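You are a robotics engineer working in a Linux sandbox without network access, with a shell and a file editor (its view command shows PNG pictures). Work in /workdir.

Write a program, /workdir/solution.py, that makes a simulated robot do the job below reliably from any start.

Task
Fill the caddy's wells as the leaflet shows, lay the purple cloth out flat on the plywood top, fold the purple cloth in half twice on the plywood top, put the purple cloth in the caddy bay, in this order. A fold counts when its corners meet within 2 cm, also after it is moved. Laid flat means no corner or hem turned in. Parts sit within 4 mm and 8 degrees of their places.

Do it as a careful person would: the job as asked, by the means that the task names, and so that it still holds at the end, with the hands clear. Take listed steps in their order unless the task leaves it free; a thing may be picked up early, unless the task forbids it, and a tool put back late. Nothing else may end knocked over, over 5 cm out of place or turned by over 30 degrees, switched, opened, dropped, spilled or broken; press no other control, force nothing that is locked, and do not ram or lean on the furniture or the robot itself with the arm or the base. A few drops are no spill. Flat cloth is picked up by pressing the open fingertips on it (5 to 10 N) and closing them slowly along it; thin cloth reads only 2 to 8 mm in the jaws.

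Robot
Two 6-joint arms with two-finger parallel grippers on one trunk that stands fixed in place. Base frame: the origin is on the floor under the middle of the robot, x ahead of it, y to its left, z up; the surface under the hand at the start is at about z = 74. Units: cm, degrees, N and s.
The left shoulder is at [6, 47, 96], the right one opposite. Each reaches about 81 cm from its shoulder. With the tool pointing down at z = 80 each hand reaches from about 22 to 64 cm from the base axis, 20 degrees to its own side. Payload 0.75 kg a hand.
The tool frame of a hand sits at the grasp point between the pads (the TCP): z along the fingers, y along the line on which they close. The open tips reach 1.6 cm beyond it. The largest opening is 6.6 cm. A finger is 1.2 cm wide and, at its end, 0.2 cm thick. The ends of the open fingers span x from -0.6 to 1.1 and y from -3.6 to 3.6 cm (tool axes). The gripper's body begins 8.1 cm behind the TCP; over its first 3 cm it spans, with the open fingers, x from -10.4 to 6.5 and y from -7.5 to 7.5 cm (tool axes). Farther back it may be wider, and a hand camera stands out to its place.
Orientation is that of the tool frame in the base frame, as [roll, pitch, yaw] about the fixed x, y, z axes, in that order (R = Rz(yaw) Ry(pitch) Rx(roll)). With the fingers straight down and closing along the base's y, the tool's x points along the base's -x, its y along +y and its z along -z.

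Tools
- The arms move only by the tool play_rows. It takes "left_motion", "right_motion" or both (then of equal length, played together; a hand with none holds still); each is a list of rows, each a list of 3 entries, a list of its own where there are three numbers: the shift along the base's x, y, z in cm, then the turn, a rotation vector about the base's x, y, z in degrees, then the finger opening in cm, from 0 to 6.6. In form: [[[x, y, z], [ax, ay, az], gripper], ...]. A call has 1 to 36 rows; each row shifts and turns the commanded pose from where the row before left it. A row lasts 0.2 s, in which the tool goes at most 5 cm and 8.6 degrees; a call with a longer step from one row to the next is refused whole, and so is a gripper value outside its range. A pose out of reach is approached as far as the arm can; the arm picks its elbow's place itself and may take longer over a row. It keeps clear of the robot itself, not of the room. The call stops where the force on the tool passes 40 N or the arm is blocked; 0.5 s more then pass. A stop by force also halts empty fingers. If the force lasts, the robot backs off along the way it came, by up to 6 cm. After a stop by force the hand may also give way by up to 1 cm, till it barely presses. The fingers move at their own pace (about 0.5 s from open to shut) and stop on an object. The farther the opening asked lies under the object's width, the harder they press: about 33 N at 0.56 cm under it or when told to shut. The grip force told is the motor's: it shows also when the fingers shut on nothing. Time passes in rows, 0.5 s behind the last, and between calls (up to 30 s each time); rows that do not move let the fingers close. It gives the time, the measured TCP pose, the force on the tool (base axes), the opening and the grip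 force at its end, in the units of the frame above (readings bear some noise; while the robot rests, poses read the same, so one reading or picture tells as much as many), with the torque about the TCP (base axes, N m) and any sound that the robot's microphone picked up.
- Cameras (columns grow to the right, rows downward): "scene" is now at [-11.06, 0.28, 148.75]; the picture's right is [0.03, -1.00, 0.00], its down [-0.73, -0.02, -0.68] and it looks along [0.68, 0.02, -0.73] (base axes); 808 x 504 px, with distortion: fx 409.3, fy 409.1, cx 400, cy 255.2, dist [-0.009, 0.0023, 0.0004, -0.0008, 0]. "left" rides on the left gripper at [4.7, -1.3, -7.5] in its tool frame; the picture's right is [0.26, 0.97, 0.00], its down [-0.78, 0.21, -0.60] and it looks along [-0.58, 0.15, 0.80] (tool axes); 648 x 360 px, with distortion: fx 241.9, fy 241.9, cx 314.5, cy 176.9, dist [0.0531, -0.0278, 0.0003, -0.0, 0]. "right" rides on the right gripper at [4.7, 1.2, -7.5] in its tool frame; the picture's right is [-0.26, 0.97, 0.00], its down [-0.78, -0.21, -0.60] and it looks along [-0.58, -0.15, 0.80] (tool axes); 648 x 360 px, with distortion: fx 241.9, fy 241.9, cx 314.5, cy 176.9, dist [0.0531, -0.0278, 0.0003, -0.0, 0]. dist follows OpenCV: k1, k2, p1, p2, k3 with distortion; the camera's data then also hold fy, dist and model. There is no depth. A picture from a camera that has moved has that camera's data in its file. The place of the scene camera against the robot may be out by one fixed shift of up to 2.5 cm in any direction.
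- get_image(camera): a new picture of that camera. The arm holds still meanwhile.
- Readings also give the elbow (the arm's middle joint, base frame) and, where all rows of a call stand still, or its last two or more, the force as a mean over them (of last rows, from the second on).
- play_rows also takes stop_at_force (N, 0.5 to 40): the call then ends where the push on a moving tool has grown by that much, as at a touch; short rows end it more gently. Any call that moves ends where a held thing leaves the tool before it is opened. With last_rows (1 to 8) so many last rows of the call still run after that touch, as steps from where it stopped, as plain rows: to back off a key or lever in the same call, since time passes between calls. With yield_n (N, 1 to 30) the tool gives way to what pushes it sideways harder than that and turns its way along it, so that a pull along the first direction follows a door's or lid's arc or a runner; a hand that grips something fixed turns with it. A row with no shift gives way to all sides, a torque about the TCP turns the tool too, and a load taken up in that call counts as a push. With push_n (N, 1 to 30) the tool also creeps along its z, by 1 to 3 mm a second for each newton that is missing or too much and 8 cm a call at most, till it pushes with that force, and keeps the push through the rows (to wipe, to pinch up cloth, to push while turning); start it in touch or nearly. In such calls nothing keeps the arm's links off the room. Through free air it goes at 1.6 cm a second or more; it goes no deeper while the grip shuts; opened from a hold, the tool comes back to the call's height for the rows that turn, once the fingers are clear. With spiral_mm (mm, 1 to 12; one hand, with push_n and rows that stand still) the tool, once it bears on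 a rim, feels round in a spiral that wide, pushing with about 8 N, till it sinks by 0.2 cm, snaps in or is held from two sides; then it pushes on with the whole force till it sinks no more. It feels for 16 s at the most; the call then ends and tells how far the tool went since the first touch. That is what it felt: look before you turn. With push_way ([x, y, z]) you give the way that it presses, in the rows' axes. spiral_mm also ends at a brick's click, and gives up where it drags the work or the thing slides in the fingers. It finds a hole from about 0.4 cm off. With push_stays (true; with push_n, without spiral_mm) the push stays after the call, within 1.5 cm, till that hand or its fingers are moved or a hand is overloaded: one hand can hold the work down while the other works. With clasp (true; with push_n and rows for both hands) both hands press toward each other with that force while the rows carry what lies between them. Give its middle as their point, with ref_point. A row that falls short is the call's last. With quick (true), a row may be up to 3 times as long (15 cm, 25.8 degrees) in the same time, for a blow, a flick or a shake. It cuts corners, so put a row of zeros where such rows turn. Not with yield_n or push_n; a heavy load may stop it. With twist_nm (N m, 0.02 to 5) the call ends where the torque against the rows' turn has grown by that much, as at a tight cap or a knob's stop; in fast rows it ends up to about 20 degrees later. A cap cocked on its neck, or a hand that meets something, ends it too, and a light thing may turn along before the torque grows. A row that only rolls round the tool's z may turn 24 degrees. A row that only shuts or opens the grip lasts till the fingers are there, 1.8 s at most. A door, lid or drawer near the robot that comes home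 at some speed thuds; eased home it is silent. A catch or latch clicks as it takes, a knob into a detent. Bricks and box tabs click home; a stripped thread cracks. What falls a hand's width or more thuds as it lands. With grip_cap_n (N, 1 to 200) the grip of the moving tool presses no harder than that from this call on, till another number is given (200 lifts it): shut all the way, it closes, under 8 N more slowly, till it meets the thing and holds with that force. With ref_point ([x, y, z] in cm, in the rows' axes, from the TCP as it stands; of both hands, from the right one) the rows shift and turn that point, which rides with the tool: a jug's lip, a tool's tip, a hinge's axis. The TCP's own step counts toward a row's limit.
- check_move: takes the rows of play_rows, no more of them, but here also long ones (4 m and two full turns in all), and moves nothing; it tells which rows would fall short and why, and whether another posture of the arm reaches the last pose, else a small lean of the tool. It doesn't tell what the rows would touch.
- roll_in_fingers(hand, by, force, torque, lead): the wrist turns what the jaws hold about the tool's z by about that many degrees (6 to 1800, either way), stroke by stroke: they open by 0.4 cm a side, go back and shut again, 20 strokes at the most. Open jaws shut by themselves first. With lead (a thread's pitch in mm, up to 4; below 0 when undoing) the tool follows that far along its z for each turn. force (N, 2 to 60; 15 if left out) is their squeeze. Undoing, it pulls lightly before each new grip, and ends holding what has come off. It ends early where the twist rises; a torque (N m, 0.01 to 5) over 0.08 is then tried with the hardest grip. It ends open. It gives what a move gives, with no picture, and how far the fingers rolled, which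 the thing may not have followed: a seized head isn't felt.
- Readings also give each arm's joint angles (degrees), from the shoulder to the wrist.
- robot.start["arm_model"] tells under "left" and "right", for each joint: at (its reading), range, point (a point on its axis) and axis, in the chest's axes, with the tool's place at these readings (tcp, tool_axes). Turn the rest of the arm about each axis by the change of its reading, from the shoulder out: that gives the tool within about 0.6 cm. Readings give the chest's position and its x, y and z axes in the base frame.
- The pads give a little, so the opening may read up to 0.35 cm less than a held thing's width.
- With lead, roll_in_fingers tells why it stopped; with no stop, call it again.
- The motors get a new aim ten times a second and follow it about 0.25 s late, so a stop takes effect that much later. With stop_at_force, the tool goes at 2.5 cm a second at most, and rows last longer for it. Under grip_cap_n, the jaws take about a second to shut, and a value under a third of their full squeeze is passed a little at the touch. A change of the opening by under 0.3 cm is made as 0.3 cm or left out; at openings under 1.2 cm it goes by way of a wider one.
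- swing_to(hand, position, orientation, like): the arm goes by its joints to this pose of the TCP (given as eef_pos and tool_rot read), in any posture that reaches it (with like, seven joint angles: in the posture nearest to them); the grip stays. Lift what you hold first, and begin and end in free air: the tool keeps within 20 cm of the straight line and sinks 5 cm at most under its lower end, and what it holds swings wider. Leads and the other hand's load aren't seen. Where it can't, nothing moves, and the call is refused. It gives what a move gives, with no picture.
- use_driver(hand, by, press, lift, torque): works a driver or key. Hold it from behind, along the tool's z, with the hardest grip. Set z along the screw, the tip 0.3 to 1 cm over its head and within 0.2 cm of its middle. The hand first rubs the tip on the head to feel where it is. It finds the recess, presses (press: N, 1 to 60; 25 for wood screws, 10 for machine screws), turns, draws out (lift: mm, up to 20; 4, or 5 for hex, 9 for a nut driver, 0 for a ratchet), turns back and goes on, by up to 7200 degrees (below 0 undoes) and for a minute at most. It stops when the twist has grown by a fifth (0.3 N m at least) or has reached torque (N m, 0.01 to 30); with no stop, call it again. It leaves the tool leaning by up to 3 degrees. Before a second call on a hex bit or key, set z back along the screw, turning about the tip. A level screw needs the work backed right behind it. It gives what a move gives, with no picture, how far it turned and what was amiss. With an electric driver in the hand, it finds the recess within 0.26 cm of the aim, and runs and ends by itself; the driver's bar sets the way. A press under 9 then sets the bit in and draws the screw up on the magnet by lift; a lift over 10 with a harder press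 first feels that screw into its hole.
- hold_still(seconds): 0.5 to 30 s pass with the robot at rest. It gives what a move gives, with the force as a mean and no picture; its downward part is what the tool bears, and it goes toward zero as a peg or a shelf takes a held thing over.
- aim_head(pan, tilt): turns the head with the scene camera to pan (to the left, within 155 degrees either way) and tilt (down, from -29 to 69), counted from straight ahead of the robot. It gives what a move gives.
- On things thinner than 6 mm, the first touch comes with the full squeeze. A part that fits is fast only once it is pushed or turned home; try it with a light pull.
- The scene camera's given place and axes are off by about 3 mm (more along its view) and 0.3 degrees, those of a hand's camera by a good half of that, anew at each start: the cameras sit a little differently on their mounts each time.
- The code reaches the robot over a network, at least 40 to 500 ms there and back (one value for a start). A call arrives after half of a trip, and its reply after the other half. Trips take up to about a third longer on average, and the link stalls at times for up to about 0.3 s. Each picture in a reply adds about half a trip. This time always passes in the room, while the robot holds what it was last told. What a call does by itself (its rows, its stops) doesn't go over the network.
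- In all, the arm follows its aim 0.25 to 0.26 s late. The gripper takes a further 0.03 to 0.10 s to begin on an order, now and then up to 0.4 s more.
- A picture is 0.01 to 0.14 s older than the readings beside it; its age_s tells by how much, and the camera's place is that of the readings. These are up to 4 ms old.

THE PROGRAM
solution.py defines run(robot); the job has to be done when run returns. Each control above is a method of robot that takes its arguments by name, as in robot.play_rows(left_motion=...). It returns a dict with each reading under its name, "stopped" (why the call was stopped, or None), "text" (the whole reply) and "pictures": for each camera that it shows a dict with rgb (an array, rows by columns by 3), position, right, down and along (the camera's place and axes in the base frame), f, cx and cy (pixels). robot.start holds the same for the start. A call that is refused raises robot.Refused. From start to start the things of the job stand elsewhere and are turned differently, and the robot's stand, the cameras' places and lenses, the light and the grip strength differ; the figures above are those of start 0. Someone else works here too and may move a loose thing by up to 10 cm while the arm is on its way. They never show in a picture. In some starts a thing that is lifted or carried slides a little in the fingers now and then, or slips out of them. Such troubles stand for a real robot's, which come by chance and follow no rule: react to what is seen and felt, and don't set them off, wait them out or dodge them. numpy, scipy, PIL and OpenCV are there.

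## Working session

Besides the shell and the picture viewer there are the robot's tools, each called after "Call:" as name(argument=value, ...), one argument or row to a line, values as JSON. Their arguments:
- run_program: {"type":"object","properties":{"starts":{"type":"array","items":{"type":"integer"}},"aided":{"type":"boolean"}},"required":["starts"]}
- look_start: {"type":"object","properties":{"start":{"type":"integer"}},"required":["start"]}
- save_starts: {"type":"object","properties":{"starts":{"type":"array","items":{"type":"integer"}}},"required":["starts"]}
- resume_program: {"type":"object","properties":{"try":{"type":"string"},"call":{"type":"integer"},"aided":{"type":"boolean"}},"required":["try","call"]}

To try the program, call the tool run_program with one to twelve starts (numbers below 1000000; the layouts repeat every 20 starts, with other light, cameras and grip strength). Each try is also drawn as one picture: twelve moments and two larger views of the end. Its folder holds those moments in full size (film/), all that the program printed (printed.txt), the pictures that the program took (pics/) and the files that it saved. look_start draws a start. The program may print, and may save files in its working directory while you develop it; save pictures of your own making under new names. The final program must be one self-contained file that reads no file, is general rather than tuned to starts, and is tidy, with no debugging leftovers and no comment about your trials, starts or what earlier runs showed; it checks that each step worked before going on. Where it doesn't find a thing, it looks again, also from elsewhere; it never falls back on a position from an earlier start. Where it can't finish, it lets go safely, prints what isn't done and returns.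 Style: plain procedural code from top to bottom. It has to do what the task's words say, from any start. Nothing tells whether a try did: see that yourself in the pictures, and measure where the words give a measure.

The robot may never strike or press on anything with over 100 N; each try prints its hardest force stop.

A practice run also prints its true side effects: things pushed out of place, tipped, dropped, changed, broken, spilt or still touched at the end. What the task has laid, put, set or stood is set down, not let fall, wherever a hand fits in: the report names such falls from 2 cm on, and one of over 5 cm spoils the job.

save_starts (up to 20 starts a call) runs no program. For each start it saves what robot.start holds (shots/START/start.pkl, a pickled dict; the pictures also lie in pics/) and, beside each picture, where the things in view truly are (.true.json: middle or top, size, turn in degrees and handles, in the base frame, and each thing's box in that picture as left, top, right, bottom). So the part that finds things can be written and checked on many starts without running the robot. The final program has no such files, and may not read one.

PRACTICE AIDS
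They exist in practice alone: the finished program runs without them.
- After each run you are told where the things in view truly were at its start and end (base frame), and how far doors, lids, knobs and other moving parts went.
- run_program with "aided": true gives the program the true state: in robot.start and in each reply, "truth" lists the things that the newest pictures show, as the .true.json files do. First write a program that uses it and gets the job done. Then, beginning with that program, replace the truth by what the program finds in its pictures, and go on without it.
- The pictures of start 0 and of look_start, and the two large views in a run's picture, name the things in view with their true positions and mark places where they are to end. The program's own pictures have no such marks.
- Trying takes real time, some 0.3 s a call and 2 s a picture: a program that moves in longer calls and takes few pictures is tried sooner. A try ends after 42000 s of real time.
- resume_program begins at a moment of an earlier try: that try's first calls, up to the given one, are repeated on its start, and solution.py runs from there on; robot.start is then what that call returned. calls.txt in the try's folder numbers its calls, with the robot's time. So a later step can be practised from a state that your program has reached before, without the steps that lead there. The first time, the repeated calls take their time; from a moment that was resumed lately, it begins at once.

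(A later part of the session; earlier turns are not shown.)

```bash
cd /workdir && cat src/fill.py
```

```text
# -------------------------------------------------------- filling the wells

LEAFLET_STEPS = (("tin", "blue", "green"), ("red", "teal"), ("white", "orange"))
SURVEY_VIEWS = (((30.0, -22.0, 106.0), -20), ((30.0, -55.0, 106.0), 25))
PART_GRIP, WELL_DEPTH = 32, CADDY_HEIGHT - BAY_FLOOR
NUDGES = np.array([(0, 0), (0, 0), (0.22, 0), (-0.22, 0), (0, 0.2), (0, -0.2)])


def survey(job):
    """Look over the top with the right hand and the head, and find the caddy and all parts that are not seated."""
    cams = []
    for pos, azimuth in SURVEY_VIEWS:
        cross_to(job, "right", (np.array(pos), tool_rot(azimuth, 4)), FULL_OPEN, rest=1)
        cams.append(hand_look(job, "right"))
    cams.append(scene_look(job))
    track_caddy(job, cams[-1])
    search_parts(job, cams, [name for name in PARTS if name not in job["seated"]])
    for name, pose in list(job["loose"].items()):
        if np.linalg.norm((pose[0] - well_pose(job, name)[0])[:2]) < 2.5 and not check_well(job, name):
            job["loose"][name] = pose
    note("survey", {name: part_error(job, name, *pose) for name, pose in job["loose"].items()})  # DEV


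def with_parts_hidden(job, cam, caddy, load=None):
    """The camera with what the parts cover marked as hidden, if the caddy stands there."""
    hidden = cam["hidden"].copy() if "hidden" in cam else np.zeros(cam["rgb"].shape[:2], np.uint8)
    held = {load[0]: load_pose(job, load)} if load else {}
    for name, pose in (part_poses(dict(job, caddy=caddy)) | held).items():
        blot_part(hidden, cam, name, *pose, 4 if "hand" in cam else 1)
    return dict(cam, hidden=hidden)


def track_caddy(job, cam):
    """Follow the caddy in a scene picture, wherever it has been pushed to. Gives whether it was seen."""
    def fit_from(caddy):
        return fit_caddy(with_parts_hidden(job, cam, caddy), caddy, [1e-3] * 6 + [1, 1, 3], (3, 2, 2))

    _, caddy, _, count, share = fit_from(job["caddy"])
    if share < 0.7 or count < 80:
        starts = (job["caddy"], nudged_caddy(cam, job["caddy"], 2.4, 1.3), search_caddy(cam, job["table"]))
        _, caddy, _, count, share = max(map(fit_from, starts), key=lambda fit: fit[3] * fit[4])
    note("track caddy", caddy["pos"] - job["caddy"]["pos"], caddy["yaw"], count, share)
    seen = count >= 80 and share > 0.55
    if seen and (np.linalg.norm(caddy["pos"] - job["caddy"]["pos"]) > 0.5 or abs(caddy["yaw"] - job["caddy"]["yaw"]) > 1.5):
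        job["caddy"] = caddy
    return seen


def sight_caddy(job, cam, load=None):
    """Follow the caddy in a hand's picture. Gives the camera as it stands against the caddy, or None if that isn't seen."""
    def fit_from(caddy):
        return fit_caddy(with_parts_hidden(job, cam, caddy, load), caddy, [0.15] * 2 + [0.25] + [0.35] * 3 + [0.4, 0.4, 1.0])

    starts = (job["caddy"], nudged_caddy(with_parts_hidden(job, cam, job["caddy"], load), job["caddy"], 1.4, 2.2))
    fits = [fit_from(start) for start in starts]
    fitted, caddy, _, count, share = fits[int(fits[1][3] * fits[1][4] > 1.15 * fits[0][3] * fits[0][4])]
    note("sight", [(f[3], round(f[4], 2)) for f in fits], "caddy moved", caddy["pos"] - job["caddy"]["pos"], caddy["yaw"], "cam", fitted["pos"] - cam["pos"])
    if count < 35 or share < 0.55:
        return None
    job["caddy"] = caddy
    return fitted


def in_view(cam, name, pos, rot):
    """Whether most of a part at this pose would show in the picture."""
    corners = pos + np.vstack([piece_corners(piece) for piece in PARTS[name]]) @ rot.T
    return np.mean(visible(cam, project(cam, corners)) & ((corners - cam["pos"]) @ cam["axes"][2] > 4)) > 0.85


def neighbours_in_place(job, cam, name):
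    """Check the loose parts round this one against the picture; False if one of them is not where it was."""
    for other, pose in list(job["loose"].items()):
        near = other != name and np.linalg.norm(pose[0] - job["loose"][name][0]) < 16
        if near and in_view(behind_others(job, cam, other, pose[0]), other, *pose):
            found = refine_part(job, cam, other, *pose, 1.2)
            if found is None and colour_shares(colour_classes(cam), cam, other, *pose)[1] < 0.5:
                return False
            job["loose"][other] = found or pose
    return True


def approach_part(job, name):
    """Plan a grasp and bring the open hand just short of it, checking the part's place on the way. Gives the plan."""
    for _ in range(3):
        plan, before = plan_transfer(job, name), job["loose"][name]
        if plan is None:
            return None
        tool = grasp_pose(before, plan["grasp"])
        hover = hover_distance(job, tool, tool[0][2] - 1.6)
        cross_to(job, "right", backed(tool, hover), FULL_OPEN, rest=1)
        cam = hand_look(job, "right")
        pose = refine_part(job, cam, name, *before, 1.8)
        if pose is None or not neighbours_in_place(job, cam, name):
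            return None
        job["loose"][name] = pose
        if np.linalg.norm(pose[0] - before[0]) < 1.0 and np.linalg.norm(vec_rot(pose[1] @ before[1].T)) < 10:
            break
    plan["width"] = grasp_width(name, plan["grasp"][0], plan["grasp"][2])
    opening = min(plan["width"] + 2 * PICK_SLACK, FULL_OPEN)
    tool = grasp_pose(pose, plan["grasp"])
    short = next((d for d in np.arange(1.0, hover, 0.5)
                  if part_distance(name, *pose, backed(tool, d)[0] + tool[1] @ TIP) > 0.8), hover)
    for _ in range(3):
        arrive(job, {"right": backed(tool, short)}, 0.3, 2, grips={"right": opening}, step=3.0)
        pose = refine_part(job, hand_look(job, "right"), name, *pose, 0.7)
        if pose is None:
            withdraw(job, "right", [backed(tool, hover)])
            return None
        job["loose"][name] = pose
        tool = grasp_pose(pose, plan["grasp"])
        if np.linalg.norm((tool_pose(job, "right")[0] - backed(tool, short)[0]) @ tool[1][:, :2]) < 0.35:
            break
    note("approached", name, part_error(job, name, *pose))  # DEV
    return plan


def take_part(job, name, plan):
    """Close the fingers on the part and lift it. Gives the load: the part's name and its pose in the tool's axes."""
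    pose = job["loose"][name]
    tool = grasp_pose(pose, plan["grasp"])
    stopped = move(job, "right", [tool], step=1.3, rest=2)
    pos, rot = tool_pose(job, "right")
    note("at grasp", (pos - tool[0]) @ tool[1], job["right"]["force"])
    if not stopped and np.linalg.norm(pos - tool[0]) > 0.35:
        resync(job, ["right"], 0.7)
        move(job, "right", [tool], rest=2)
        pos, rot = tool_pose(job, "right")
        note("at grasp", (pos - tool[0]) @ tool[1], job["right"]["force"])
    if not stopped and np.linalg.norm(pos - tool[0]) < 0.9:
        set_grip(job, "right", 0.0, 2, grip_cap_n=PART_GRIP)
        note("closed", job["right"]["opening"], plan["width"])
        if -0.6 < job["right"]["opening"] - plan["width"] < 0.35:
            held = grasp_pose((np.zeros(3), np.eye(3)), plan["grasp"])
            load = (name, -held[1].T @ held[0] + (tool[0] - pos) @ rot * [1, 0, 1], held[1].T)
            del job["loose"][name]
            withdraw(job, "right", [raised(tool, 3), raised(tool, CARRY_HEIGHT)], step=3.0)
            return load
        set_grip(job, "right", min(plan["width"] + 2 * PICK_SLACK, FULL_OPEN))
    withdraw(job, "right", [backed(tool, hover_distance(job, tool, tool[0][2] - 1.6))])
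    return None


def carrying_pose(load, pose):
    """The tool's pose at which the load has this pose."""
    rot = pose[1] @ load[2].T
    return pose[0] - rot @ load[1], rot


def load_pose(job, load):
    pos, rot = tool_pose(job, "right")
    return pos + rot @ load[1], rot @ load[2]


def measure_load(job, cam, load, knocked=False):
    """The load's pose in the fingers. It is taken to have slid, or swung after a knock, only where the picture clearly says so."""
    name, foot, axes = load
    pos, rot = tool_pose(job, "right")
    ahead = unit(np.cross([0, 1, 0], axes[:, 2]))
    frame = np.stack([ahead, np.cross(axes[:, 2], ahead), axes[:, 2]], 1)
    own = dict(cam, pos=((cam["pos"] - pos) @ rot - foot) @ frame, axes=cam["axes"] @ rot @ frame)
    pivot = float((PAD - foot) @ axes[:, 2])
    spin = 3.0 if part_symmetry(name) and pivot > PARTS[name][0][2] else 0.3

    def fit_from(slide, swing, doubt):
        spread = [0.13 * doubt, 0.1, 0.18 * doubt, 0.2, 5.0 if swing else 0.25, spin]
        return fit_part(own, name, np.zeros(3), frame.T @ axes, spread, (7, 4, 3, 2), pivot, [0, 0, slide, 0, swing, 0])

    fit = fit_from(0, 0, 1)
    if fit[3] < 0.75:
        other = max((fit_from(slide, swing, 2.5) for slide in (-1.3, -0.9, -0.5, 0, 0.5) for swing in (0, -12, -5, 5, 12)[:1 + 4 * knocked]),
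                    key=lambda found: found[3] - 0.006 * np.linalg.norm(vec_rot(found[1] @ axes.T @ frame)))
        note("load slipped?", fit[2:], other[2:], other[0], vec_rot(other[1] @ axes.T @ frame))
        fit = other if other[3] > max(fit[3] + 0.16, 0.6) and other[2] > fit[2] else fit
    note("load", name, fit[0], vec_rot(fit[1] @ axes.T @ frame), fit[2:], part_error(job, name, pos + rot @ (foot + frame @ fit[0]), rot @ frame @ fit[1]))
    return (name, foot + frame @ fit[0], frame @ fit[1]) if fit[2] >= 20 and fit[3] > 0.45 else load


def blended(old, new, apart):
    """The mean of two sightings of a pose, or the new one if they are too far apart to be of the same."""
    if np.linalg.norm((new[0] - old[0])[:2]) > apart or abs(new[0][2] - old[0][2]) > 2 * apart:
        return new
    return (old[0] + new[0]) / 2, rot_vec(vec_rot(new[1] @ old[1].T) / 2) @ old[1]


def still_held(job, plan):
    return abs(job["right"]["opening"] - plan["width"]) < 0.7


def well_in_view(job, cam, load, plan):
    """The pose that the load is to have in its well, as the arm has to aim for it; None if the caddy isn't seen."""
    fitted = sight_caddy(job, cam, load)
    if fitted is None:
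        return None
    pos, rot = well_pose(job, load[0])
    turn = cam["axes"].T @ fitted["axes"]
    rim = cam["pos"] + turn @ (pos + WELL_DEPTH * UP - fitted["pos"])
    return rim - WELL_DEPTH * UP, rot_z(heading(turn @ rot[:, 0]) + plan["turn"])


def carry_to(job, load, goal):
    """Carry the load high up to where the camera has goal in view."""
    above = raised(carrying_pose(load, goal), CARRY_HEIGHT + job["table"] - goal[0][2])
    back = above[1][:, 2] * [1, 1, 0] / above[1][2, 2] * CARRY_HEIGHT
    views = [(above[0] + share * back, above[1]) for share in (1.0, 0.7, 0.4, 0.0)]
    cross_to(job, "right", max(views, key=lambda view: min(0, joint_margin(joints_at(job, "right", *view)))), load=load, rest=2)
    resync(job, ["right"])


def sink(job, poses):
    """Lower the hand through these poses. Gives by how much it has stayed above the last."""
    move(job, "right", poses, step=0.7, rest=2)
    return tool_pose(job, "right")[0][2] - poses[-1][0][2]


def insert_part(job, load, plan, goal):
    """Bring the load over its well, line it up by the camera and lower it in, feeling round for the well if it is stopped.

    Gives whether it is in, and the load."""
    def tool_at(height):
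        return carrying_pose(load, (goal[0] + aside + height * UP, goal[1]))

    across = unit(carrying_pose(load, goal)[1][:, 1] * [1, 1, 0])
    inward = unit((SHOULDER["right"] - goal[0]) * [1, 1, 0])
    aside, misses = 0.05 * inward, 0
    way = [tool_at(CARRY_HEIGHT - BAY_FLOOR)]
    for _ in range(len(NUDGES) + 3):
        entry = tool_at(WELL_DEPTH + 1.0)
        move(job, "right", way + [run_up(job, "right", entry, raised(entry, -2))], step=3.0)
        move(job, "right", [entry], step=1.1, rest=2)
        if not still_held(job, plan):
            break
        cam = hand_look(job, "right")
        resync(job, ["right"])
        load = (load[0], *blended(load[1:], measure_load(job, cam, load, misses > 0)[1:], 0.15))
        goal = blended(goal, well_in_view(job, cam, load, plan) or goal, 0.25)
        pos, rot = load_pose(job, load)
        miss, skew = pos - goal[0] - aside - WELL_DEPTH * UP, vec_rot(rot @ goal[1].T)
        note("entry", miss, skew, "true", well_error(job, load[0]))
        way = []
        if np.linalg.norm(miss[:2]) > 0.35 or miss[2] < 0.45 or np.linalg.norm(skew[:3 if part_symmetry(load[0]) else 2]) > 2:
            continue
        above = sink(job, [tool_at(WELL_DEPTH + 0.35), tool_at(WELL_DEPTH - 0.75)])
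        note("in by 0.8?", above, job["right"]["force"], "true", well_error(job, load[0]))
        if 0.2 < above < 0.5:
            above = sink(job, [tool_at(WELL_DEPTH - 1.3)]) - 0.3
            note("in by 1.3?", above, job["right"]["force"], "true", well_error(job, load[0]))
        if above < 0.45 and still_held(job, plan):
            above = sink(job, [tool_at(0.1)])
            note("down?", above, job["right"]["force"], "true", well_error(job, load[0]))
            if above < 1.2:
                return True, load
        way, misses = [tool_at(WELL_DEPTH + 1.6)], misses + 1
        if misses == len(NUDGES):
            break
        aside = 0.05 * inward + NUDGES[misses] @ np.array([np.cross(UP, across), across])
    withdraw(job, "right", [tool_at(CARRY_HEIGHT - BAY_FLOOR)])
    return False, load


def set_down(job, load, goal):
    """Set the load down on the top or in the bay."""
    tool = carrying_pose(load, goal)
    move(job, "right", [raised(tool, CARRY_HEIGHT + job["table"] - goal[0][2]), raised(tool, 2.0)], step=3.0, rest=2)
    resync(job, ["right"])
    sink(job, [raised(carrying_pose(measure_load(job, hand_look(job, "right"), load), goal), -0.25)])


def release_part(job, plan):
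    """Open the fingers a little and draw back along them."""
    set_grip(job, "right", min(plan["width"] + 2 * PLACE_SLACK, FULL_OPEN))
    tool = aimed_pose(job, "right")
    hover = hover_distance(job, tool, tool[0][2] - 1.6)
    withdraw(job, "right", [backed(tool, 0.3 * hover), backed(tool, hover)])


def is_seated(job, cam, name):
    """Whether the picture shows the part upright and down in its well."""
    fitted = sight_caddy(job, cam) or cam
    pos, rot = well_pose(job, name)
    cam = behind_others(job, dict(cam, pos=fitted["pos"], axes=fitted["axes"]), name, pos)
    count, share = fit_part(cam, name, pos, rot, [0.15, 0.15, 0.25, 1, 1, 1], (5, 3, 2), 1.5, above=pos[2] + WELL_DEPTH + 0.4)[2:]
    note("seated?", name, count, share, "true", well_error(job, name))
    return count >= 15 and share > 0.62


def check_well(job, name):
    """Look at a part's well from close by, and count the part as seated if it is."""
    pos, rot = well_pose(job, name)
    job["loose"].pop(name, None)
    job["seated"].add(name)
    tools = [tool_rot(heading(pos - SHOULDER["right"]) + swing, tilt) for tilt in (25, 35, 45) for swing in (0, -25, 25)]
    views = [viewing_pose(job, "right", pos + 5 * UP, distance, tool) for distance in (21, 24) for tool in tools]
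    cross_to(job, "right", max(views, key=lambda view: min(0, joint_margin(joints_at(job, "right", *view)))
                               + min(0, view[0][2] - job["table"] - CARRY_HEIGHT - 2)), FULL_OPEN, rest=1)
    if not is_seated(job, hand_look(job, "right"), name):
        job["seated"].discard(name)
    return name in job["seated"]


def transfer_part(job, name):
    """One go at a part: into its well, or to the bay for a better grasp. False if things were not as expected."""
    plan = approach_part(job, name)
    origin = job["loose"].get(name)
    load = plan and take_part(job, name, plan)
    if not load:
        return False
    goal = None
    for _ in range(2 if plan["spot"] is None else 0):
        pos, rot = well_pose(job, name)
        carry_to(job, load, (pos, rot @ rot_z(plan["turn"])))
        if not still_held(job, plan):
            break
        cam = hand_look(job, "right")
        load = measure_load(job, cam, load)
        goal = well_in_view(job, cam, load, plan)
        if goal is None and track_caddy(job, scene_look(job)) and np.linalg.norm(well_pose(job, name)[0] - pos) < 0.5:
            goal = (pos, rot @ rot_z(plan["turn"]))
        if goal:
            break
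    inserted, load = insert_part(job, load, plan, goal) if goal else (False, load)
    if inserted:
        job["seated"].add(name)
        release_part(job, plan)
        return is_seated(job, hand_look(job, "right"), name) or check_well(job, name)
    goal = origin if plan["spot"] is None else (plan["spot"], rot_z(plan["turn"]))
    if still_held(job, plan):
        carry_to(job, load, goal)
    if not still_held(job, plan):
        set_grip(job, "right", FULL_OPEN)
        return False
    set_down(job, measure_load(job, hand_look(job, "right"), load, plan["spot"] is None), goal)
    release_part(job, plan)
    job["loose"][name] = goal
    return True


def fill_wells(job):
    """Put the parts into their wells in the leaflet's order."""
    survey(job)
    for name in [name for step in LEAFLET_STEPS for name in step]:
        for _ in range(5):
            if name in job["seated"]:
                break
            if job["time"] > DEV_LIMIT: return False  # DEV
            if name not in job["loose"] or not transfer_part(job, name):
                survey(job)
    return len(job["seated"]) == len(PARTS)
```

```bash
cd /workdir && cat src/ORDER && wc -l src/*.py && cat mk.sh && cat src/packet.py
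```

```text
base camera colours caddy items room partsee motion calib grasp fill clothsee touch flatten fold packet
   189 src/base.py
   159 src/caddy.py
    76 src/calib.py
   139 src/camera.py
   125 src/clothsee.py
    47 src/colours.py
   130 src/dev.py
   349 src/fill.py
   275 src/flatten.py
   118 src/fold.py
   102 src/grasp.py
   119 src/items.py
   283 src/motion.py
   190 src/packet.py
   189 src/partsee.py
   152 src/room.py
   161 src/touch.py
  2803 total
#!/bin/sh
# mk.sh exp.py : dev build
cd /workdir
cat $(for m in $(cat src/ORDER); do echo src/$m.py; done) src/dev.py "$@" > solution.py && python3 -m py_compile solution.py && wc -l solution.py


# -------------------------------------- the second fold, and into the bay

# All layers of a folded cloth are held only by their faces, where they stand out over the top's left edge.
HEM_OVERHANG, JAWS_OUT, FACE_LEAN = 2.0, 0.25, 75
# The way of the fingertips in the second fold: as shares of their reach from its line, along and up, and the tool's lean.
TURNING = ((0.8, 0.27, 50), (0.5, 0.55, 25), (0.0, 0.82, -5), (-0.5, 0.62, -35), (-0.88, 0.28, -45))


def folded_box(outline):
    """Middle, yaw (within 45 degrees) and the sides along x and y of the rectangle that fits the outline."""
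    yaw = wrap(cv2.minAreaRect(outline.astype(np.float32))[2], 90)
    low, high = np.percentile(turned(outline, -yaw), [4, 96], axis=0)
    return turned((low + high) / 2, yaw), yaw, high - low


def fitted_box(points, box):
    """The box made to fit these points of its rim; a side that they don't show stays where it is."""
    middle, yaw, size = box

    def misses(values, scale):
        local = turned(points - middle, -yaw - values[4])
        gaps = np.c_[values[:2] - local, local - values[2:4]]
        ranked = np.sort(gaps, 1)
        return np.r_[ranked[:, 3] * (ranked[:, 2] < -1.0), 0.3 * scale * (values - np.r_[-size / 2, size / 2, 0])]

    values = np.r_[-size / 2, size / 2, 0]
    for scale in (1.0, 0.3):
        values = least_squares(misses, values, args=(scale,), loss="cauchy", f_scale=scale).x
    return middle + turned((values[:2] + values[2:4]) / 2, yaw + values[4]), yaw + values[4], values[2:4] - values[:2]


def edge_in_hand(job, cam, middle):
    """The y of the top's left edge, as this picture shows it to both sides of the folded cloth."""
    expected, offsets = left_edge(job, middle[0]), np.arange(-3, 3.01, 0.1)
    pixels = project(cam, lattice(middle[0] + np.r_[-13:-9.5:0.3, 9.5:16:0.3], expected + offsets, [job["table"]])).reshape(-1, len(offsets), 2)
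    pixels = pixels[visible(cam, pixels).all(1)]
    if len(pixels) < 8:
        return expected
    woodiness = np.median(sample(tints(cam, 0), pixels) @ unit(WOOD_TINT), 0)
    fall = -ndimage.gaussian_filter1d(woodiness, 2, order=1)[10:-10]
    note("edge", offsets[10 + np.argmax(fall)], fall.max(), len(pixels))
    return expected + offsets[10 + np.argmax(fall)] * (fall.max() > 0.012)


def box_from_above(job, box, azimuth=0):
    """The folded cloth as the left hand's camera sees it: its box, the points of its rim, and the picture."""
    outline, seen, cam = close_outline(job, "left", box[0] - [0.5, 0], 33, tool_rot(azimuth))
    if seen.sum() < 60:
        return None, outline, cam
    if seen.mean() > 0.9:
        box = folded_box(outline)
    box = fitted_box(outline[seen], box)
    note("box", box, seen.mean())
    return box, outline[seen], cam


def hang_over_edge(job, box, quarters, overhang, tolerance):
    """Turn the folded cloth by so many quarter turns and push its left end over the top's edge. Gives its box there and the edge's y, or None."""
    length, x = box[2][1], max(box[0][0], 35.0, near_edge(job) + 10)
    edge = left_edge(job, x)
    for turns_left in [*range(quarters, 0, -1), 0, 0, 0, 0]:
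        middle, yaw, size = box
        swing, end = 100 * (turns_left > 0), np.array([x, edge + overhang - 7 - 6 * turns_left])
        shove(job, middle + turned([0, length / 2 - 7], yaw + swing), yaw, swing - yaw, end)
        box, _, cam = box_from_above(job, (end + [0, 7 - length / 2], 0.0, size))
        if box is None:
            return None
        middle, yaw, size = box
        if turns_left:
            _gaps(job, "turned")  # DEV
            continue
        box = (middle + turned([0, (length - size[1]) / 2], yaw), yaw, np.array([size[0], length]))
        edge = edge_in_hand(job, cam, middle)
        note("overhang", box[0][1] + length / 2 - edge, yaw, "seen", middle[1] + size[1] / 2 - edge); _gaps(job, "shoved")
        if abs(box[0][1] + length / 2 - edge - overhang) < tolerance and abs(yaw) < 4:
            return box, edge
    return None


def face_pose(job, xy, height, yaw, lean, slant):
    """The pose with the fingertips at this place, pointing down and to the right by lean and away from the robot by slant."""
    rot = rot_z(yaw) @ rot_x(-lean) @ tool_rot(0, slant)
    return at_height(xy, job["table"] + height) - rot @ TIP, rot


def below_rim(job, spot, gap, height, yaw, lean, slant):
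    """The pose with the lower of the open fingertips this far outside the top's edge, and this high."""
    pos, rot = face_pose(job, spot + [0, gap + 0.5 * abs(math.sin(math.radians(slant)))], height, yaw, lean, slant)
    return pos - rot[:, 1] * PINCH_OPENING / 2, rot


def grip_faces(job, spot, *attitude):
    """Shut the left hand on the cloth that stands out at this spot of the edge, the lower finger rising along the top's side."""
    cross_to(job, "left", below_rim(job, spot, 4, 2.5, *attitude), PINCH_OPENING)
    move(job, "left", [below_rim(job, spot, 4, -2.3, *attitude)], step=2.5)
    arrive(job, {"left": below_rim(job, spot, 1.2, -2.3, *attitude)}, 0.25, 2, step=1.5)
    low = below_rim(job, spot, JAWS_OUT, -1.9, *attitude)
    move(job, "left", [low], step=0.6, rest=1)
    _flaps(job, "open", ["left"], attitude[0], True)  # DEV
    drift = face_pose(job, spot + [0, JAWS_OUT], 0.4, *attitude)[0] - low[0]
    play(job, "left", [(drift / 5, np.zeros(3), grip) for grip in (5.0, 4.0, 3.0, 2.0, 1.0)] + still_rows(0, 2), grip_cap_n=200)
    _flaps(job, "shut", ["left"], attitude[0], True)  # DEV
    return THINNEST_HOLD < job["left"]["opening"] < 2.0


def easiest(job, choices, poses_of):
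    """The choice whose poses are least awkward for the left hand; each choice begins with its own cost."""
    costs = [choice[0] + sum(max(awkwardness(job, "left", pose, 1.0) - 5, 0) for pose in poses_of(*choice[1:])) for choice in choices]
    note("easiest", min(costs), choices[int(np.argmin(costs))])
    return choices[int(np.argmin(costs))][1:]


def release_faces(job, way):
    """Open the fingers a little and draw them off the cloth along way, level at first."""
    set_grip(job, "left", job["left"]["opening"] + 1.3)
    pose = aimed_pose(job, "left")
    move(job, "left", [(pose[0] + at_height(way * far, high), pose[1]) for far, high in ((1.5, 0.5), (3.0, 2.5), (3.0, 8))], step=1.5)


def fold_again(job, box):
    """Turn the strip's left half over onto its right half. Gives the box where it should then lie, or None."""
    placed = hang_over_edge(job, box, 0, HEM_OVERHANG, 0.35)
    if placed is None:
        return None
    (middle, yaw, size), edge = placed
    along, line = direction(yaw + 90), middle + turned([job["v"]["across2"], 0], yaw)
    spot = line + along * (edge - line[1]) / along[1]
    lean, slant = easiest(job, [(0.3 * abs(lean - FACE_LEAN) + 0.1 * slant, lean, slant) for lean in range(45, 81, 5) for slant in (0, 10, 20)],
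                          lambda lean, slant: [below_rim(job, spot, 4, -2.3, yaw, lean, slant)])
    held = grip_faces(job, spot, yaw, lean, slant)
    if held:
        tips = fingertips(job, "left")[:2]
        reach = (tips - middle) @ along
        line = tips - reach * along
        path = [face_pose(job, line + along * far * reach, high * reach, yaw, tip, slant) for far, high, tip in TURNING]
        held = carry(job, {"left": path}, step=2.2)
        last = face_pose(job, line - along * (reach + job["v"]["bias2"]), 1.5, yaw, TURNING[-1][2], slant)
        arrive(job, {"left": last}, 0.25, 2, step=1.5)
        _flaps(job, "laid 2", ["left"], yaw, True)  # DEV
    release_faces(job, -along if held else along)
    return (middle - along * HALF / 2, yaw, np.array([size[0], HALF])) if held else None


def bay_middle(job):
    return caddy_point(job["caddy"], (BAY_END + WALL - CADDY_HALF[0]) / 2, 0, 0)[:2]


def leaning_pose(job, xy, height, yaw, lean, slant):
    """A face pose that leans more where the arm's reach demands it."""
    poses = [face_pose(job, xy, height, yaw, more, slant) for more in range(lean, 88, 3)]
    return max(poses, key=lambda pose: min(joint_margin(joints_at(job, "left", *pose)), 1))


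def bay_path(job, grip, short, slant):
    """The poses in which the hanging cloth is set down at the bay's right side and laid back; grip is where it is held, from its middle."""
    yaw, hanging = job["caddy"]["yaw"], HALF / 2 + grip[1] - 0.5
    end = bay_middle(job) + turned(grip + [0, short - 1.0], yaw)
    stops = ((12, hanging + 5.5, 12), (12, hanging + 1.2, 12), (7, hanging - 1.5, 20), (3.5, hanging - 4.5, 28), (1, 4.5 + 0.3 * short, 36), (0, 2.0 + 0.5 * short, 42))
    return [leaning_pose(job, end - direction(yaw + 90) * far, high, yaw, lean, slant) for far, high, lean in stops]


def put_in_bay(job, box):
    """Take the folded cloth by its open end and lay it in the bay. Gives whether the hand held it to the end."""
    placed = hang_over_edge(job, box, 2, HEM_OVERHANG + 0.2, 0.4)
    if placed is None:
        return False
    (middle, yaw, size), edge = placed
    along, line = direction(yaw + 90), middle + turned([job["v"]["across3"], 0], yaw)
    spot = line + along * (edge - line[1]) / along[1]
    grip = turned(spot - middle, -yaw) + [0, JAWS_OUT]
    choices = [(0.1 * abs(slant) + 3 * short + 0.1 * math.degrees(math.asin(-bay_path(job, grip, short, slant)[1][1][1, 2])), short, slant)
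               for short in (0, 1, 2, 3) for slant in range(-20, 41, 10)]
    short, slant = easiest(job, choices, lambda *choice: bay_path(job, grip, *choice) + [below_rim(job, spot, 4, -2.3, yaw, 50, choice[1])])
    lean, = easiest(job, [(0.3 * abs(lean - FACE_LEAN), lean) for lean in range(45, 81, 5)],
                    lambda lean: [below_rim(job, spot, 4, -2.3, yaw, lean, slant)])
    held = grip_faces(job, spot, yaw, lean, slant)
    if held:
        path = [face_pose(job, spot - along * far, high, yaw, lean, slant) for far, high, lean in ((1.5, 5, 45), (6, 11.5, 22), (12, 18, 12))]
        laying = bay_path(job, grip, short, slant)
        halfway = leaning_pose(job, np.mean([path[-1][0], laying[0][0]], 0)[:2], 18, yaw, 12, slant)
        held = carry(job, {"left": path + [halfway, laying[0]]}, step=3, rest=2)
        _flaps(job, "hung 3", ["left"], 0, True)  # DEV
        held = held and carry(job, {"left": laying[1:3]}, step=1.4, rest=1)
        _flaps(job, "landed 3", ["left"], 0, True)  # DEV
        held = held and carry(job, {"left": laying[3:]}, step=1.6, rest=2)
        _flaps(job, "laid 3", ["left"], 0, True)  # DEV
    release_faces(job, 0.6 * along)
    return held
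```

```bash
cd /workdir && cat src/touch.py src/fold.py
```

```text
# ------------------------------------------------------ touching the cloth

THINNEST_HOLD, NEAREST_X, PINCH_OPENING, SHOVE_OPENING = 0.08, 27.0, 6.0, 4.0
DOWNWARD = [0, 0, -1]


def fingertips(job, hand):
    pos, rot = tool_pose(job, hand)
    return pos + rot @ TIP


def holds_cloth(job, hands):
    return all(job[hand]["opening"] > THINNEST_HOLD for hand in hands)


def tip_pose(job, xy, height, rot):
    """The pose with the fingertips' lower edge at this height over the top."""
    return at_height(xy, job["table"] + height + 0.5 * abs(rot[2, 0])) - rot @ TIP, rot


def reaching_pose(job, hand, xy, height, rot):
    """The same, with the tool leaning to or from the shoulder as far as the arm's reach demands."""
    axis = np.cross(at_height(unit(xy - SHOULDER[hand][:2]), 0), UP)
    best = (-np.inf,)
    for lean in sorted(range(-30, 88, 3), key=abs):
        pose = tip_pose(job, xy, height, rot_vec(axis * lean) @ rot)
        best = max(best, (joint_margin(joints_at(job, hand, *pose)), pose), key=lambda choice: choice[0])
        if best[0] > 1:
            break
    return best[1]


def awkwardness(job, hand, pose, opening):
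    """Grows as a pose on the top gets near the joints' bounds, or the hand near anything but the cloth."""
    q = joints_at(job, hand, *pose)
    if joint_margin(q) < -2:
        return 200 - joint_margin(q)
    points = pose[0] + hand_points(opening) @ pose[1].T
    body = points[-len(BODY_POINTS):]
    room = min(clearance(job, points).min(), caddy_distance(job, points).min(),
               np.maximum(body[:, 2] - job["table"], -inside_top(job, body)).min() - 1)
    return (0.03 * abs(q[5]) + 15 * max(0, 0.5 - joint_margin(q)) + 60 * max(0, 0.8 - room)
            + 4 * max(0, PLATFORM[1][0] - points[:, 0].min()))


def pinch_rot(job, hand, xy, azimuth, swings=(0,)):
    """The cost and the orientation of the best pinch at xy; it raises a ridge along azimuth, or one of the swings from it."""
    best = (np.inf,)
    for cost, swing, tilt in sorted((0.6 * abs(wrap(swing, 180)) + 0.5 * abs(tilt), swing, tilt)
                                    for swing in swings for tilt in range(-32, 41, 4)):
        if cost < best[0]:
            rot = tool_rot(azimuth + swing, tilt)
            best = min(best, (cost + awkwardness(job, hand, tip_pose(job, xy, 0, rot), FULL_OPEN), rot), key=lambda choice: choice[0])
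    return best


def touch_down(job, poses, opening, tolerance):
    """Lower the open fingertips to just over these poses, again and again until they are true along their line of closing."""
    move_together(job, {hand: [raised(backed(pose, 2), 3)] for hand, pose in poses.items()}, dict.fromkeys(poses, opening), rest=1)
    aims = dict(poses)
    for _ in range(4):
        move_together(job, {hand: [raised(pose, 2), raised(pose, 0.6)] for hand, pose in aims.items()}, step=1.5, rest=2)
        misses = {hand: tool_pose(job, hand)[0] - pose[0] for hand, pose in poses.items()}
        note("touch", [miss.round(2).tolist() for miss in misses.values()])
        if all(abs(misses[hand] @ pose[1][:, 1]) < tolerance and np.linalg.norm(misses[hand][:2]) < 4 * tolerance for hand, pose in poses.items()):
            break
        aims = {hand: (pos - 0.8 * misses[hand] * [1, 1, 0], rot) for hand, (pos, rot) in aims.items()}


def stroke(job, hands, force, goal, drift=(0, 0)):
    """Press the fingertips on the cloth and open or close them slowly along it, while the hand goes on by drift."""
    opening = job[hands[0]]["grip"]
    grips = np.linspace(opening, goal, 2 + int(abs(opening - goal)))[1:]
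    rows = [(at_height(drift, 0) / len(grips), np.zeros(3), grip) for grip in grips]
    play_together(job, dict.fromkeys(hands, still_rows(opening, 1 + force // 2) + rows + still_rows(goal, 1)),
                  push_n=force, push_way=DOWNWARD, grip_cap_n=200)


def lift_off(job, poses):
    """A press leaves the hands told to be deeper than they are: raise them to these poses till that has run out."""
    for _ in range(4):
        move_together(job, {hand: [pose] for hand, pose in poses.items()}, step=2.5, rest=2)
        low = max(pose[0][2] - tool_pose(job, hand)[0][2] for hand, pose in poses.items())
        note("lifted", [(tool_pose(job, hand)[0] - pose[0]).round(1).tolist() for hand, pose in poses.items()])
        resync(job, poses)
        if low < 0.7:
            break


def gather(job, hands, force):
    """Pinch up the cloth between the open fingertips. Gives whether they hold it."""
    stroke(job, hands, force, 0.0)
    if any(job[hand]["opening"] > 1.5 for hand in hands):
        play_together(job, dict.fromkeys(hands, still_rows(0, 2)))
    note("gathered", [(fingertips(job, h).round(2).tolist(), job[h]["opening"], job[h]["force"].tolist()) for h in hands])
    return holds_cloth(job, hands)


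def carry(job, paths, **options):
    """Move hands that hold the cloth, going on where only a part of it has slid out. Gives whether they still hold it."""
    for _ in range(4):
        if not move_together(job, paths, **options) or not holds_cloth(job, paths):
            break
        hand = next(iter(paths))
        places = np.array([pos for pos, _ in paths[hand]])
        far = np.linalg.norm(places - tool_pose(job, hand)[0], axis=1)
        near = int(np.argmin(far))
        passed = near + 1 < len(far) and far[near + 1] < np.linalg.norm(places[near + 1] - places[near])
        paths = {hand: path[near + passed:] for hand, path in paths.items()}
    note("carried", [(fingertips(job, h).round(1).tolist(), job[h]["opening"]) for h in paths])
    return holds_cloth(job, paths)


def let_go(job, hands, way, opening):
    """Open the fingers a little and draw them off the cloth, upward and along way."""
    play_together(job, {hand: still_rows(opening, 2) for hand in hands})
    poses = {hand: aimed_pose(job, hand) for hand in hands}
    paths = {hand: [reaching_pose(job, hand, (pos + rot @ TIP)[:2] + way * far, (pos + rot @ TIP)[2] - job["table"] + high, rot)
                    for far, high in ((0.5, 2.2), (1.5, 5), (1.5, 10))] for hand, (pos, rot) in poses.items()}
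    if move_together(job, paths, step=2.5):
        move_together(job, {hand: path[-1:] for hand, path in paths.items()}, step=2.5)


def slide(job, start, end, hand="left", height=0.1):
    """Press a hand's shut fingers on the cloth at start, where it is this high, and draw it along to end."""
    places = np.linspace(start, end, 4)
    paths = [[reaching_pose(job, hand, xy, height, tool_rot(azimuth)) for xy in places] for azimuth in range(-120, 121, 30)]
    path = min(paths, key=lambda poses: sum(awkwardness(job, hand, pose, 0) for pose in poses))
    cross_to(job, hand, reaching_pose(job, hand, start, height + 7, path[0][1]), 0)
    move(job, hand, [raised(path[0], 2.5), path[0]], step=2.5)
    move(job, hand, [path[0]] * 2 + path, step=2.8, rest=1, push_n=6, push_way=DOWNWARD)
    note("slid", fingertips(job, hand) - at_height(end, job["table"]))
    pos, rot = aimed_pose(job, hand)
    move(job, hand, [reaching_pose(job, hand, (pos + rot @ TIP)[:2], height + higher, rot) for higher in (3, 9)])


def shove(job, start, yaw, swing, end, back=0.0):
    """Press the left hand's open fingertips on the cloth at start, turn it by swing and push it to end, and then back by so much."""
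    azimuths = [yaw + 90 + flip + np.linspace(0, swing, 2 + int(abs(swing) / 40)) for flip in (0, -180)]
    paths = [[tip_pose(job, start, 0.3, tool_rot(azimuth)) for azimuth in turn] + [tip_pose(job, end, 0.3, tool_rot(turn[-1]))]
             for turn in azimuths]
    path = min(paths, key=lambda poses: sum(awkwardness(job, "left", pose, SHOVE_OPENING) for pose in poses))
    pressing = {"step": 2.2, "turn": 8.3, "rest": 2, "push_n": 12, "push_way": DOWNWARD}
    cross_to(job, "left", raised(path[0], 6), SHOVE_OPENING)
    move(job, "left", [raised(path[0], 2.5), path[0]], step=2.5, rest=1)
    goal = fingertips(job, "left")[:2] + end - start
    move(job, "left", [path[0]] * 3 + path, **pressing)
    short = at_height(goal - fingertips(job, "left")[:2], 0)
    if abs(short[1]) > 0.2:
        pos, rot = aimed_pose(job, "left")
        move(job, "left", [(pos + short, rot)], **pressing)
    note("shoved", short, goal - fingertips(job, "left")[:2], vec_rot(tool_pose(job, "left")[1] @ path[-1][1].T))
    if back:
        _flaps(job, "over", ["left"], 0, True)  # DEV
        pos, rot = aimed_pose(job, "left")
        move(job, "left", [(pos - [0, back, 0], rot)], **pressing)
    pose = aimed_pose(job, "left")
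    move(job, "left", [raised(pose, 3), raised(pose, 9)], rest=2)
    resync(job, ["left"])


# --------------------------------------------------------- folding the cloth

# A cloth pinched on its line of symmetry hangs folded in half, and stays so when it is drawn out along the top.
HALF = CLOTH_SIDE / 2
SIDES = {"left": 1, "right": -1}
# The way of the fingertips in such a lay: how far short of its end, and how high.
LAYING = ((22, 15.8), (21, 13), (14, 10.2), (7, 6.2), (3.2, 3.4), (1.0, 2.2), (0, 0.8))
# A pressing hand tips forward, and its far finger may slip: the pinch is set so much beyond the middle.
PINCH_LEAD = {"left": 0.55, "right": 0.1}


def hem_pinches(job, middle, yaw):
    """For each hand the cost and the orientation of a pinch at the middle of the hem on its side."""
    return {hand: pinch_rot(job, hand, middle + direction(yaw + 90) * side * (HALF - 1.5), yaw + 90, (0, -8, 8, -16))
            for hand, side in SIDES.items()}


def place_cost(job, middle, yaw):
    corners = np.c_[box_corners(middle, yaw, (CLOTH_SIDE, CLOTH_SIDE)), [job["table"]] * 4]
    hem = np.linspace(corners[2], corners[3], 12)
    return (sum(cost for cost, _ in hem_pinches(job, middle, yaw).values()) + 0.3 * abs(yaw)
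            + 3 * max(0, near_edge(job) - corners[:, 0].min()) ** 2 + 0.5 * max(0, job["top"][:, 0].min() + 1 - corners[:, 0].min())
            + 20 * max(0, 1 - caddy_distance(job, hem).min()))


def folding_place(job):
    """The middle and yaw at which the flat cloth is best reached by both hands, with a little room for error, and its cost."""
    first = np.array([near_edge(job) - 1, caddy_point(job["caddy"], 0, CADDY_HALF[1], 0)[1]]) + HALF
    costs = {(x, y): place_cost(job, first + (x, y), 0) for x in range(-1, 11) for y in range(1, 8)}
    spots = [(np.mean([costs[x + dx, y + dy] for dx in (-1, 0, 1) for dy in (-1, 0, 1)]), x, y) for x in range(10) for y in range(2, 7)]
    _, x, y = min(spots)
    return first + (x, y), 0.0, costs[x, y]


def ready_to_fold(job, middle, yaw, goal):
    cost = place_cost(job, middle, yaw)
    note("place", middle - goal[0], yaw, cost, goal[2])
    return cost < goal[2] + 9


def edge_along(points, axis, expected, across, span):
    """Where on an axis an edge lies, read within span of a place across it, from the points nearest to that; nan if it isn't seen."""
    off = np.abs(points[:, 1 - axis] - across)
    near = np.flatnonzero((np.abs(points[:, axis] - expected) < 2.0) & (off < span))
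    return np.median(points[near[np.argsort(off[near])[:32]], axis]) if len(near) >= 8 else np.nan


def hem_middle(job, hand, middle, yaw, rot):
    """The place for this hand's pinch, between the near and the far hem as its own camera sees them; None if it doesn't."""
    side = SIDES[hand]
    outline, seen, _ = close_outline(job, hand, middle + direction(yaw + 90) * (1.5 + side * 11.5), 28, rot)
    points = turned(outline[seen] - middle, -yaw)
    near, far = (edge_along(points, 0, end * (HALF - 0.3), side * 12, 16) for end in (-1, 1))
    hems = np.array([edge_along(points, 1, side * HALF, end * 6, 6) for end in (-1, 1)])
    note("hem", hand, near, far, hems, "width", far - near)
    if not (np.isfinite(far - near) and np.isfinite(hems).any()):
        return None
    return middle + turned([(near + far) / 2 + PINCH_LEAD[hand], np.nanmean(hems) - side * (1.2 + 1.2 * abs(rot[2, 0]))], yaw)


def uneven(job, hand, yaw):
    """By how much the upper layer would come out longer than the lower at this hand's pinch; 0 if a hem is out of view."""
    outline, seen, _ = outline_in_hand(job, hand)
    points = turned(outline - fingertips(job, hand)[:2], -yaw) * [1, SIDES[hand]]
    facing = turned(normals_of(outline, 3), -yaw)[:, 0]
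    hems = [points[seen & (points[:, 0] * end > 7) & (facing * end > 0.8) & (points[:, 1] > -5)] for end in (-1, 1)]
    if min(len(hem) for hem in hems) < 4:
        note("uneven", hand, "unseen", [len(hem) for hem in hems])
        return 0.0
    reaches = [np.median(hem[np.argsort(-hem[:, 1])[:8]], 0) for hem in hems]
    note("uneven", hand, reaches[0][0] + reaches[1][0] + 0.9, *reaches)
    return reaches[0][0] + reaches[1][0] + 0.9


def pinch_hems(job, middle, yaw, rots):
    """Pinch the middles of the left and the right hem, anew if the cloth gathers unevenly. Gives the two places, or None."""
    for limit in (1.4, 1.7, 2.5):
        spots = {hand: hem_middle(job, hand, middle, yaw, rots[hand]) for hand in ("right", "left")}
        if any(spot is None for spot in spots.values()):
            return None
        _spots(job, spots)  # DEV
        touch_down(job, {hand: tip_pose(job, spots[hand], 0, rots[hand]) for hand in HANDS}, PINCH_OPENING, 0.12)
        gather(job, HANDS, 16)
        _flaps(job, "gathered 1", HANDS, yaw)  # DEV
        spots = {hand: (spots[hand] + fingertips(job, hand)[:2]) / 2 for hand in HANDS}
        poses = {hand: tip_pose(job, spots[hand], 0.2, rots[hand]) for hand in HANDS}
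        lift_off(job, {hand: raised(pose, 3) for hand, pose in poses.items()})
        _flaps(job, "tent 1", HANDS, yaw)  # DEV
        if holds_cloth(job, HANDS) and max(abs(uneven(job, hand, yaw)) for hand in HANDS) < limit:
            return spots
        move_together(job, {hand: [pose] for hand, pose in poses.items()}, step=1.5)
        stroke(job, HANDS, 8, FULL_OPEN)
        lift_off(job, {hand: raised(pose, 5) for hand, pose in poses.items()})
        _flaps(job, "spread 1", HANDS, yaw)  # DEV
    return None


def fold_once(job, middle, yaw):
    """Fold the flat cloth in half with both hands. Gives whether they held it to the end."""
    rots = {hand: rot for hand, (_, rot) in hem_pinches(job, middle, yaw).items()}
    spots = pinch_hems(job, middle, yaw, rots)
    held = spots is not None
    if held:
        line = spots["left"] - spots["right"]
        centre, half = (spots["left"] + spots["right"]) / 2, np.linalg.norm(line) / 2 + 0.15
        end = np.array([max(NEAREST_X + 2.5 + abs(rots["right"][2, 0]), near_edge(job) + 2.5), centre[1] + 1])
        stops = [(centre, heading(line), LAYING[0][1])] + [(end + [short, 0], 90, height) for short, height in LAYING]
        paths = {hand: [reaching_pose(job, hand, xy + side * half * direction(along), height, rot_z(along - heading(line)) @ rots[hand])
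                        for xy, along, height in stops] for hand, side in SIDES.items()}
        held = carry(job, {hand: path[:3] for hand, path in paths.items()}, step=2.8, rest=1)
        _flaps(job, "hang 1", HANDS, 0)  # DEV
        held = held and carry(job, {hand: path[3:] for hand, path in paths.items()}, step=2.2, rest=1)
        _flaps(job, "laid 1", HANDS, 0)  # DEV
        let_go(job, HANDS, 0.8 * direction(180), 2.0)
    park(job, "right")
    return held
```

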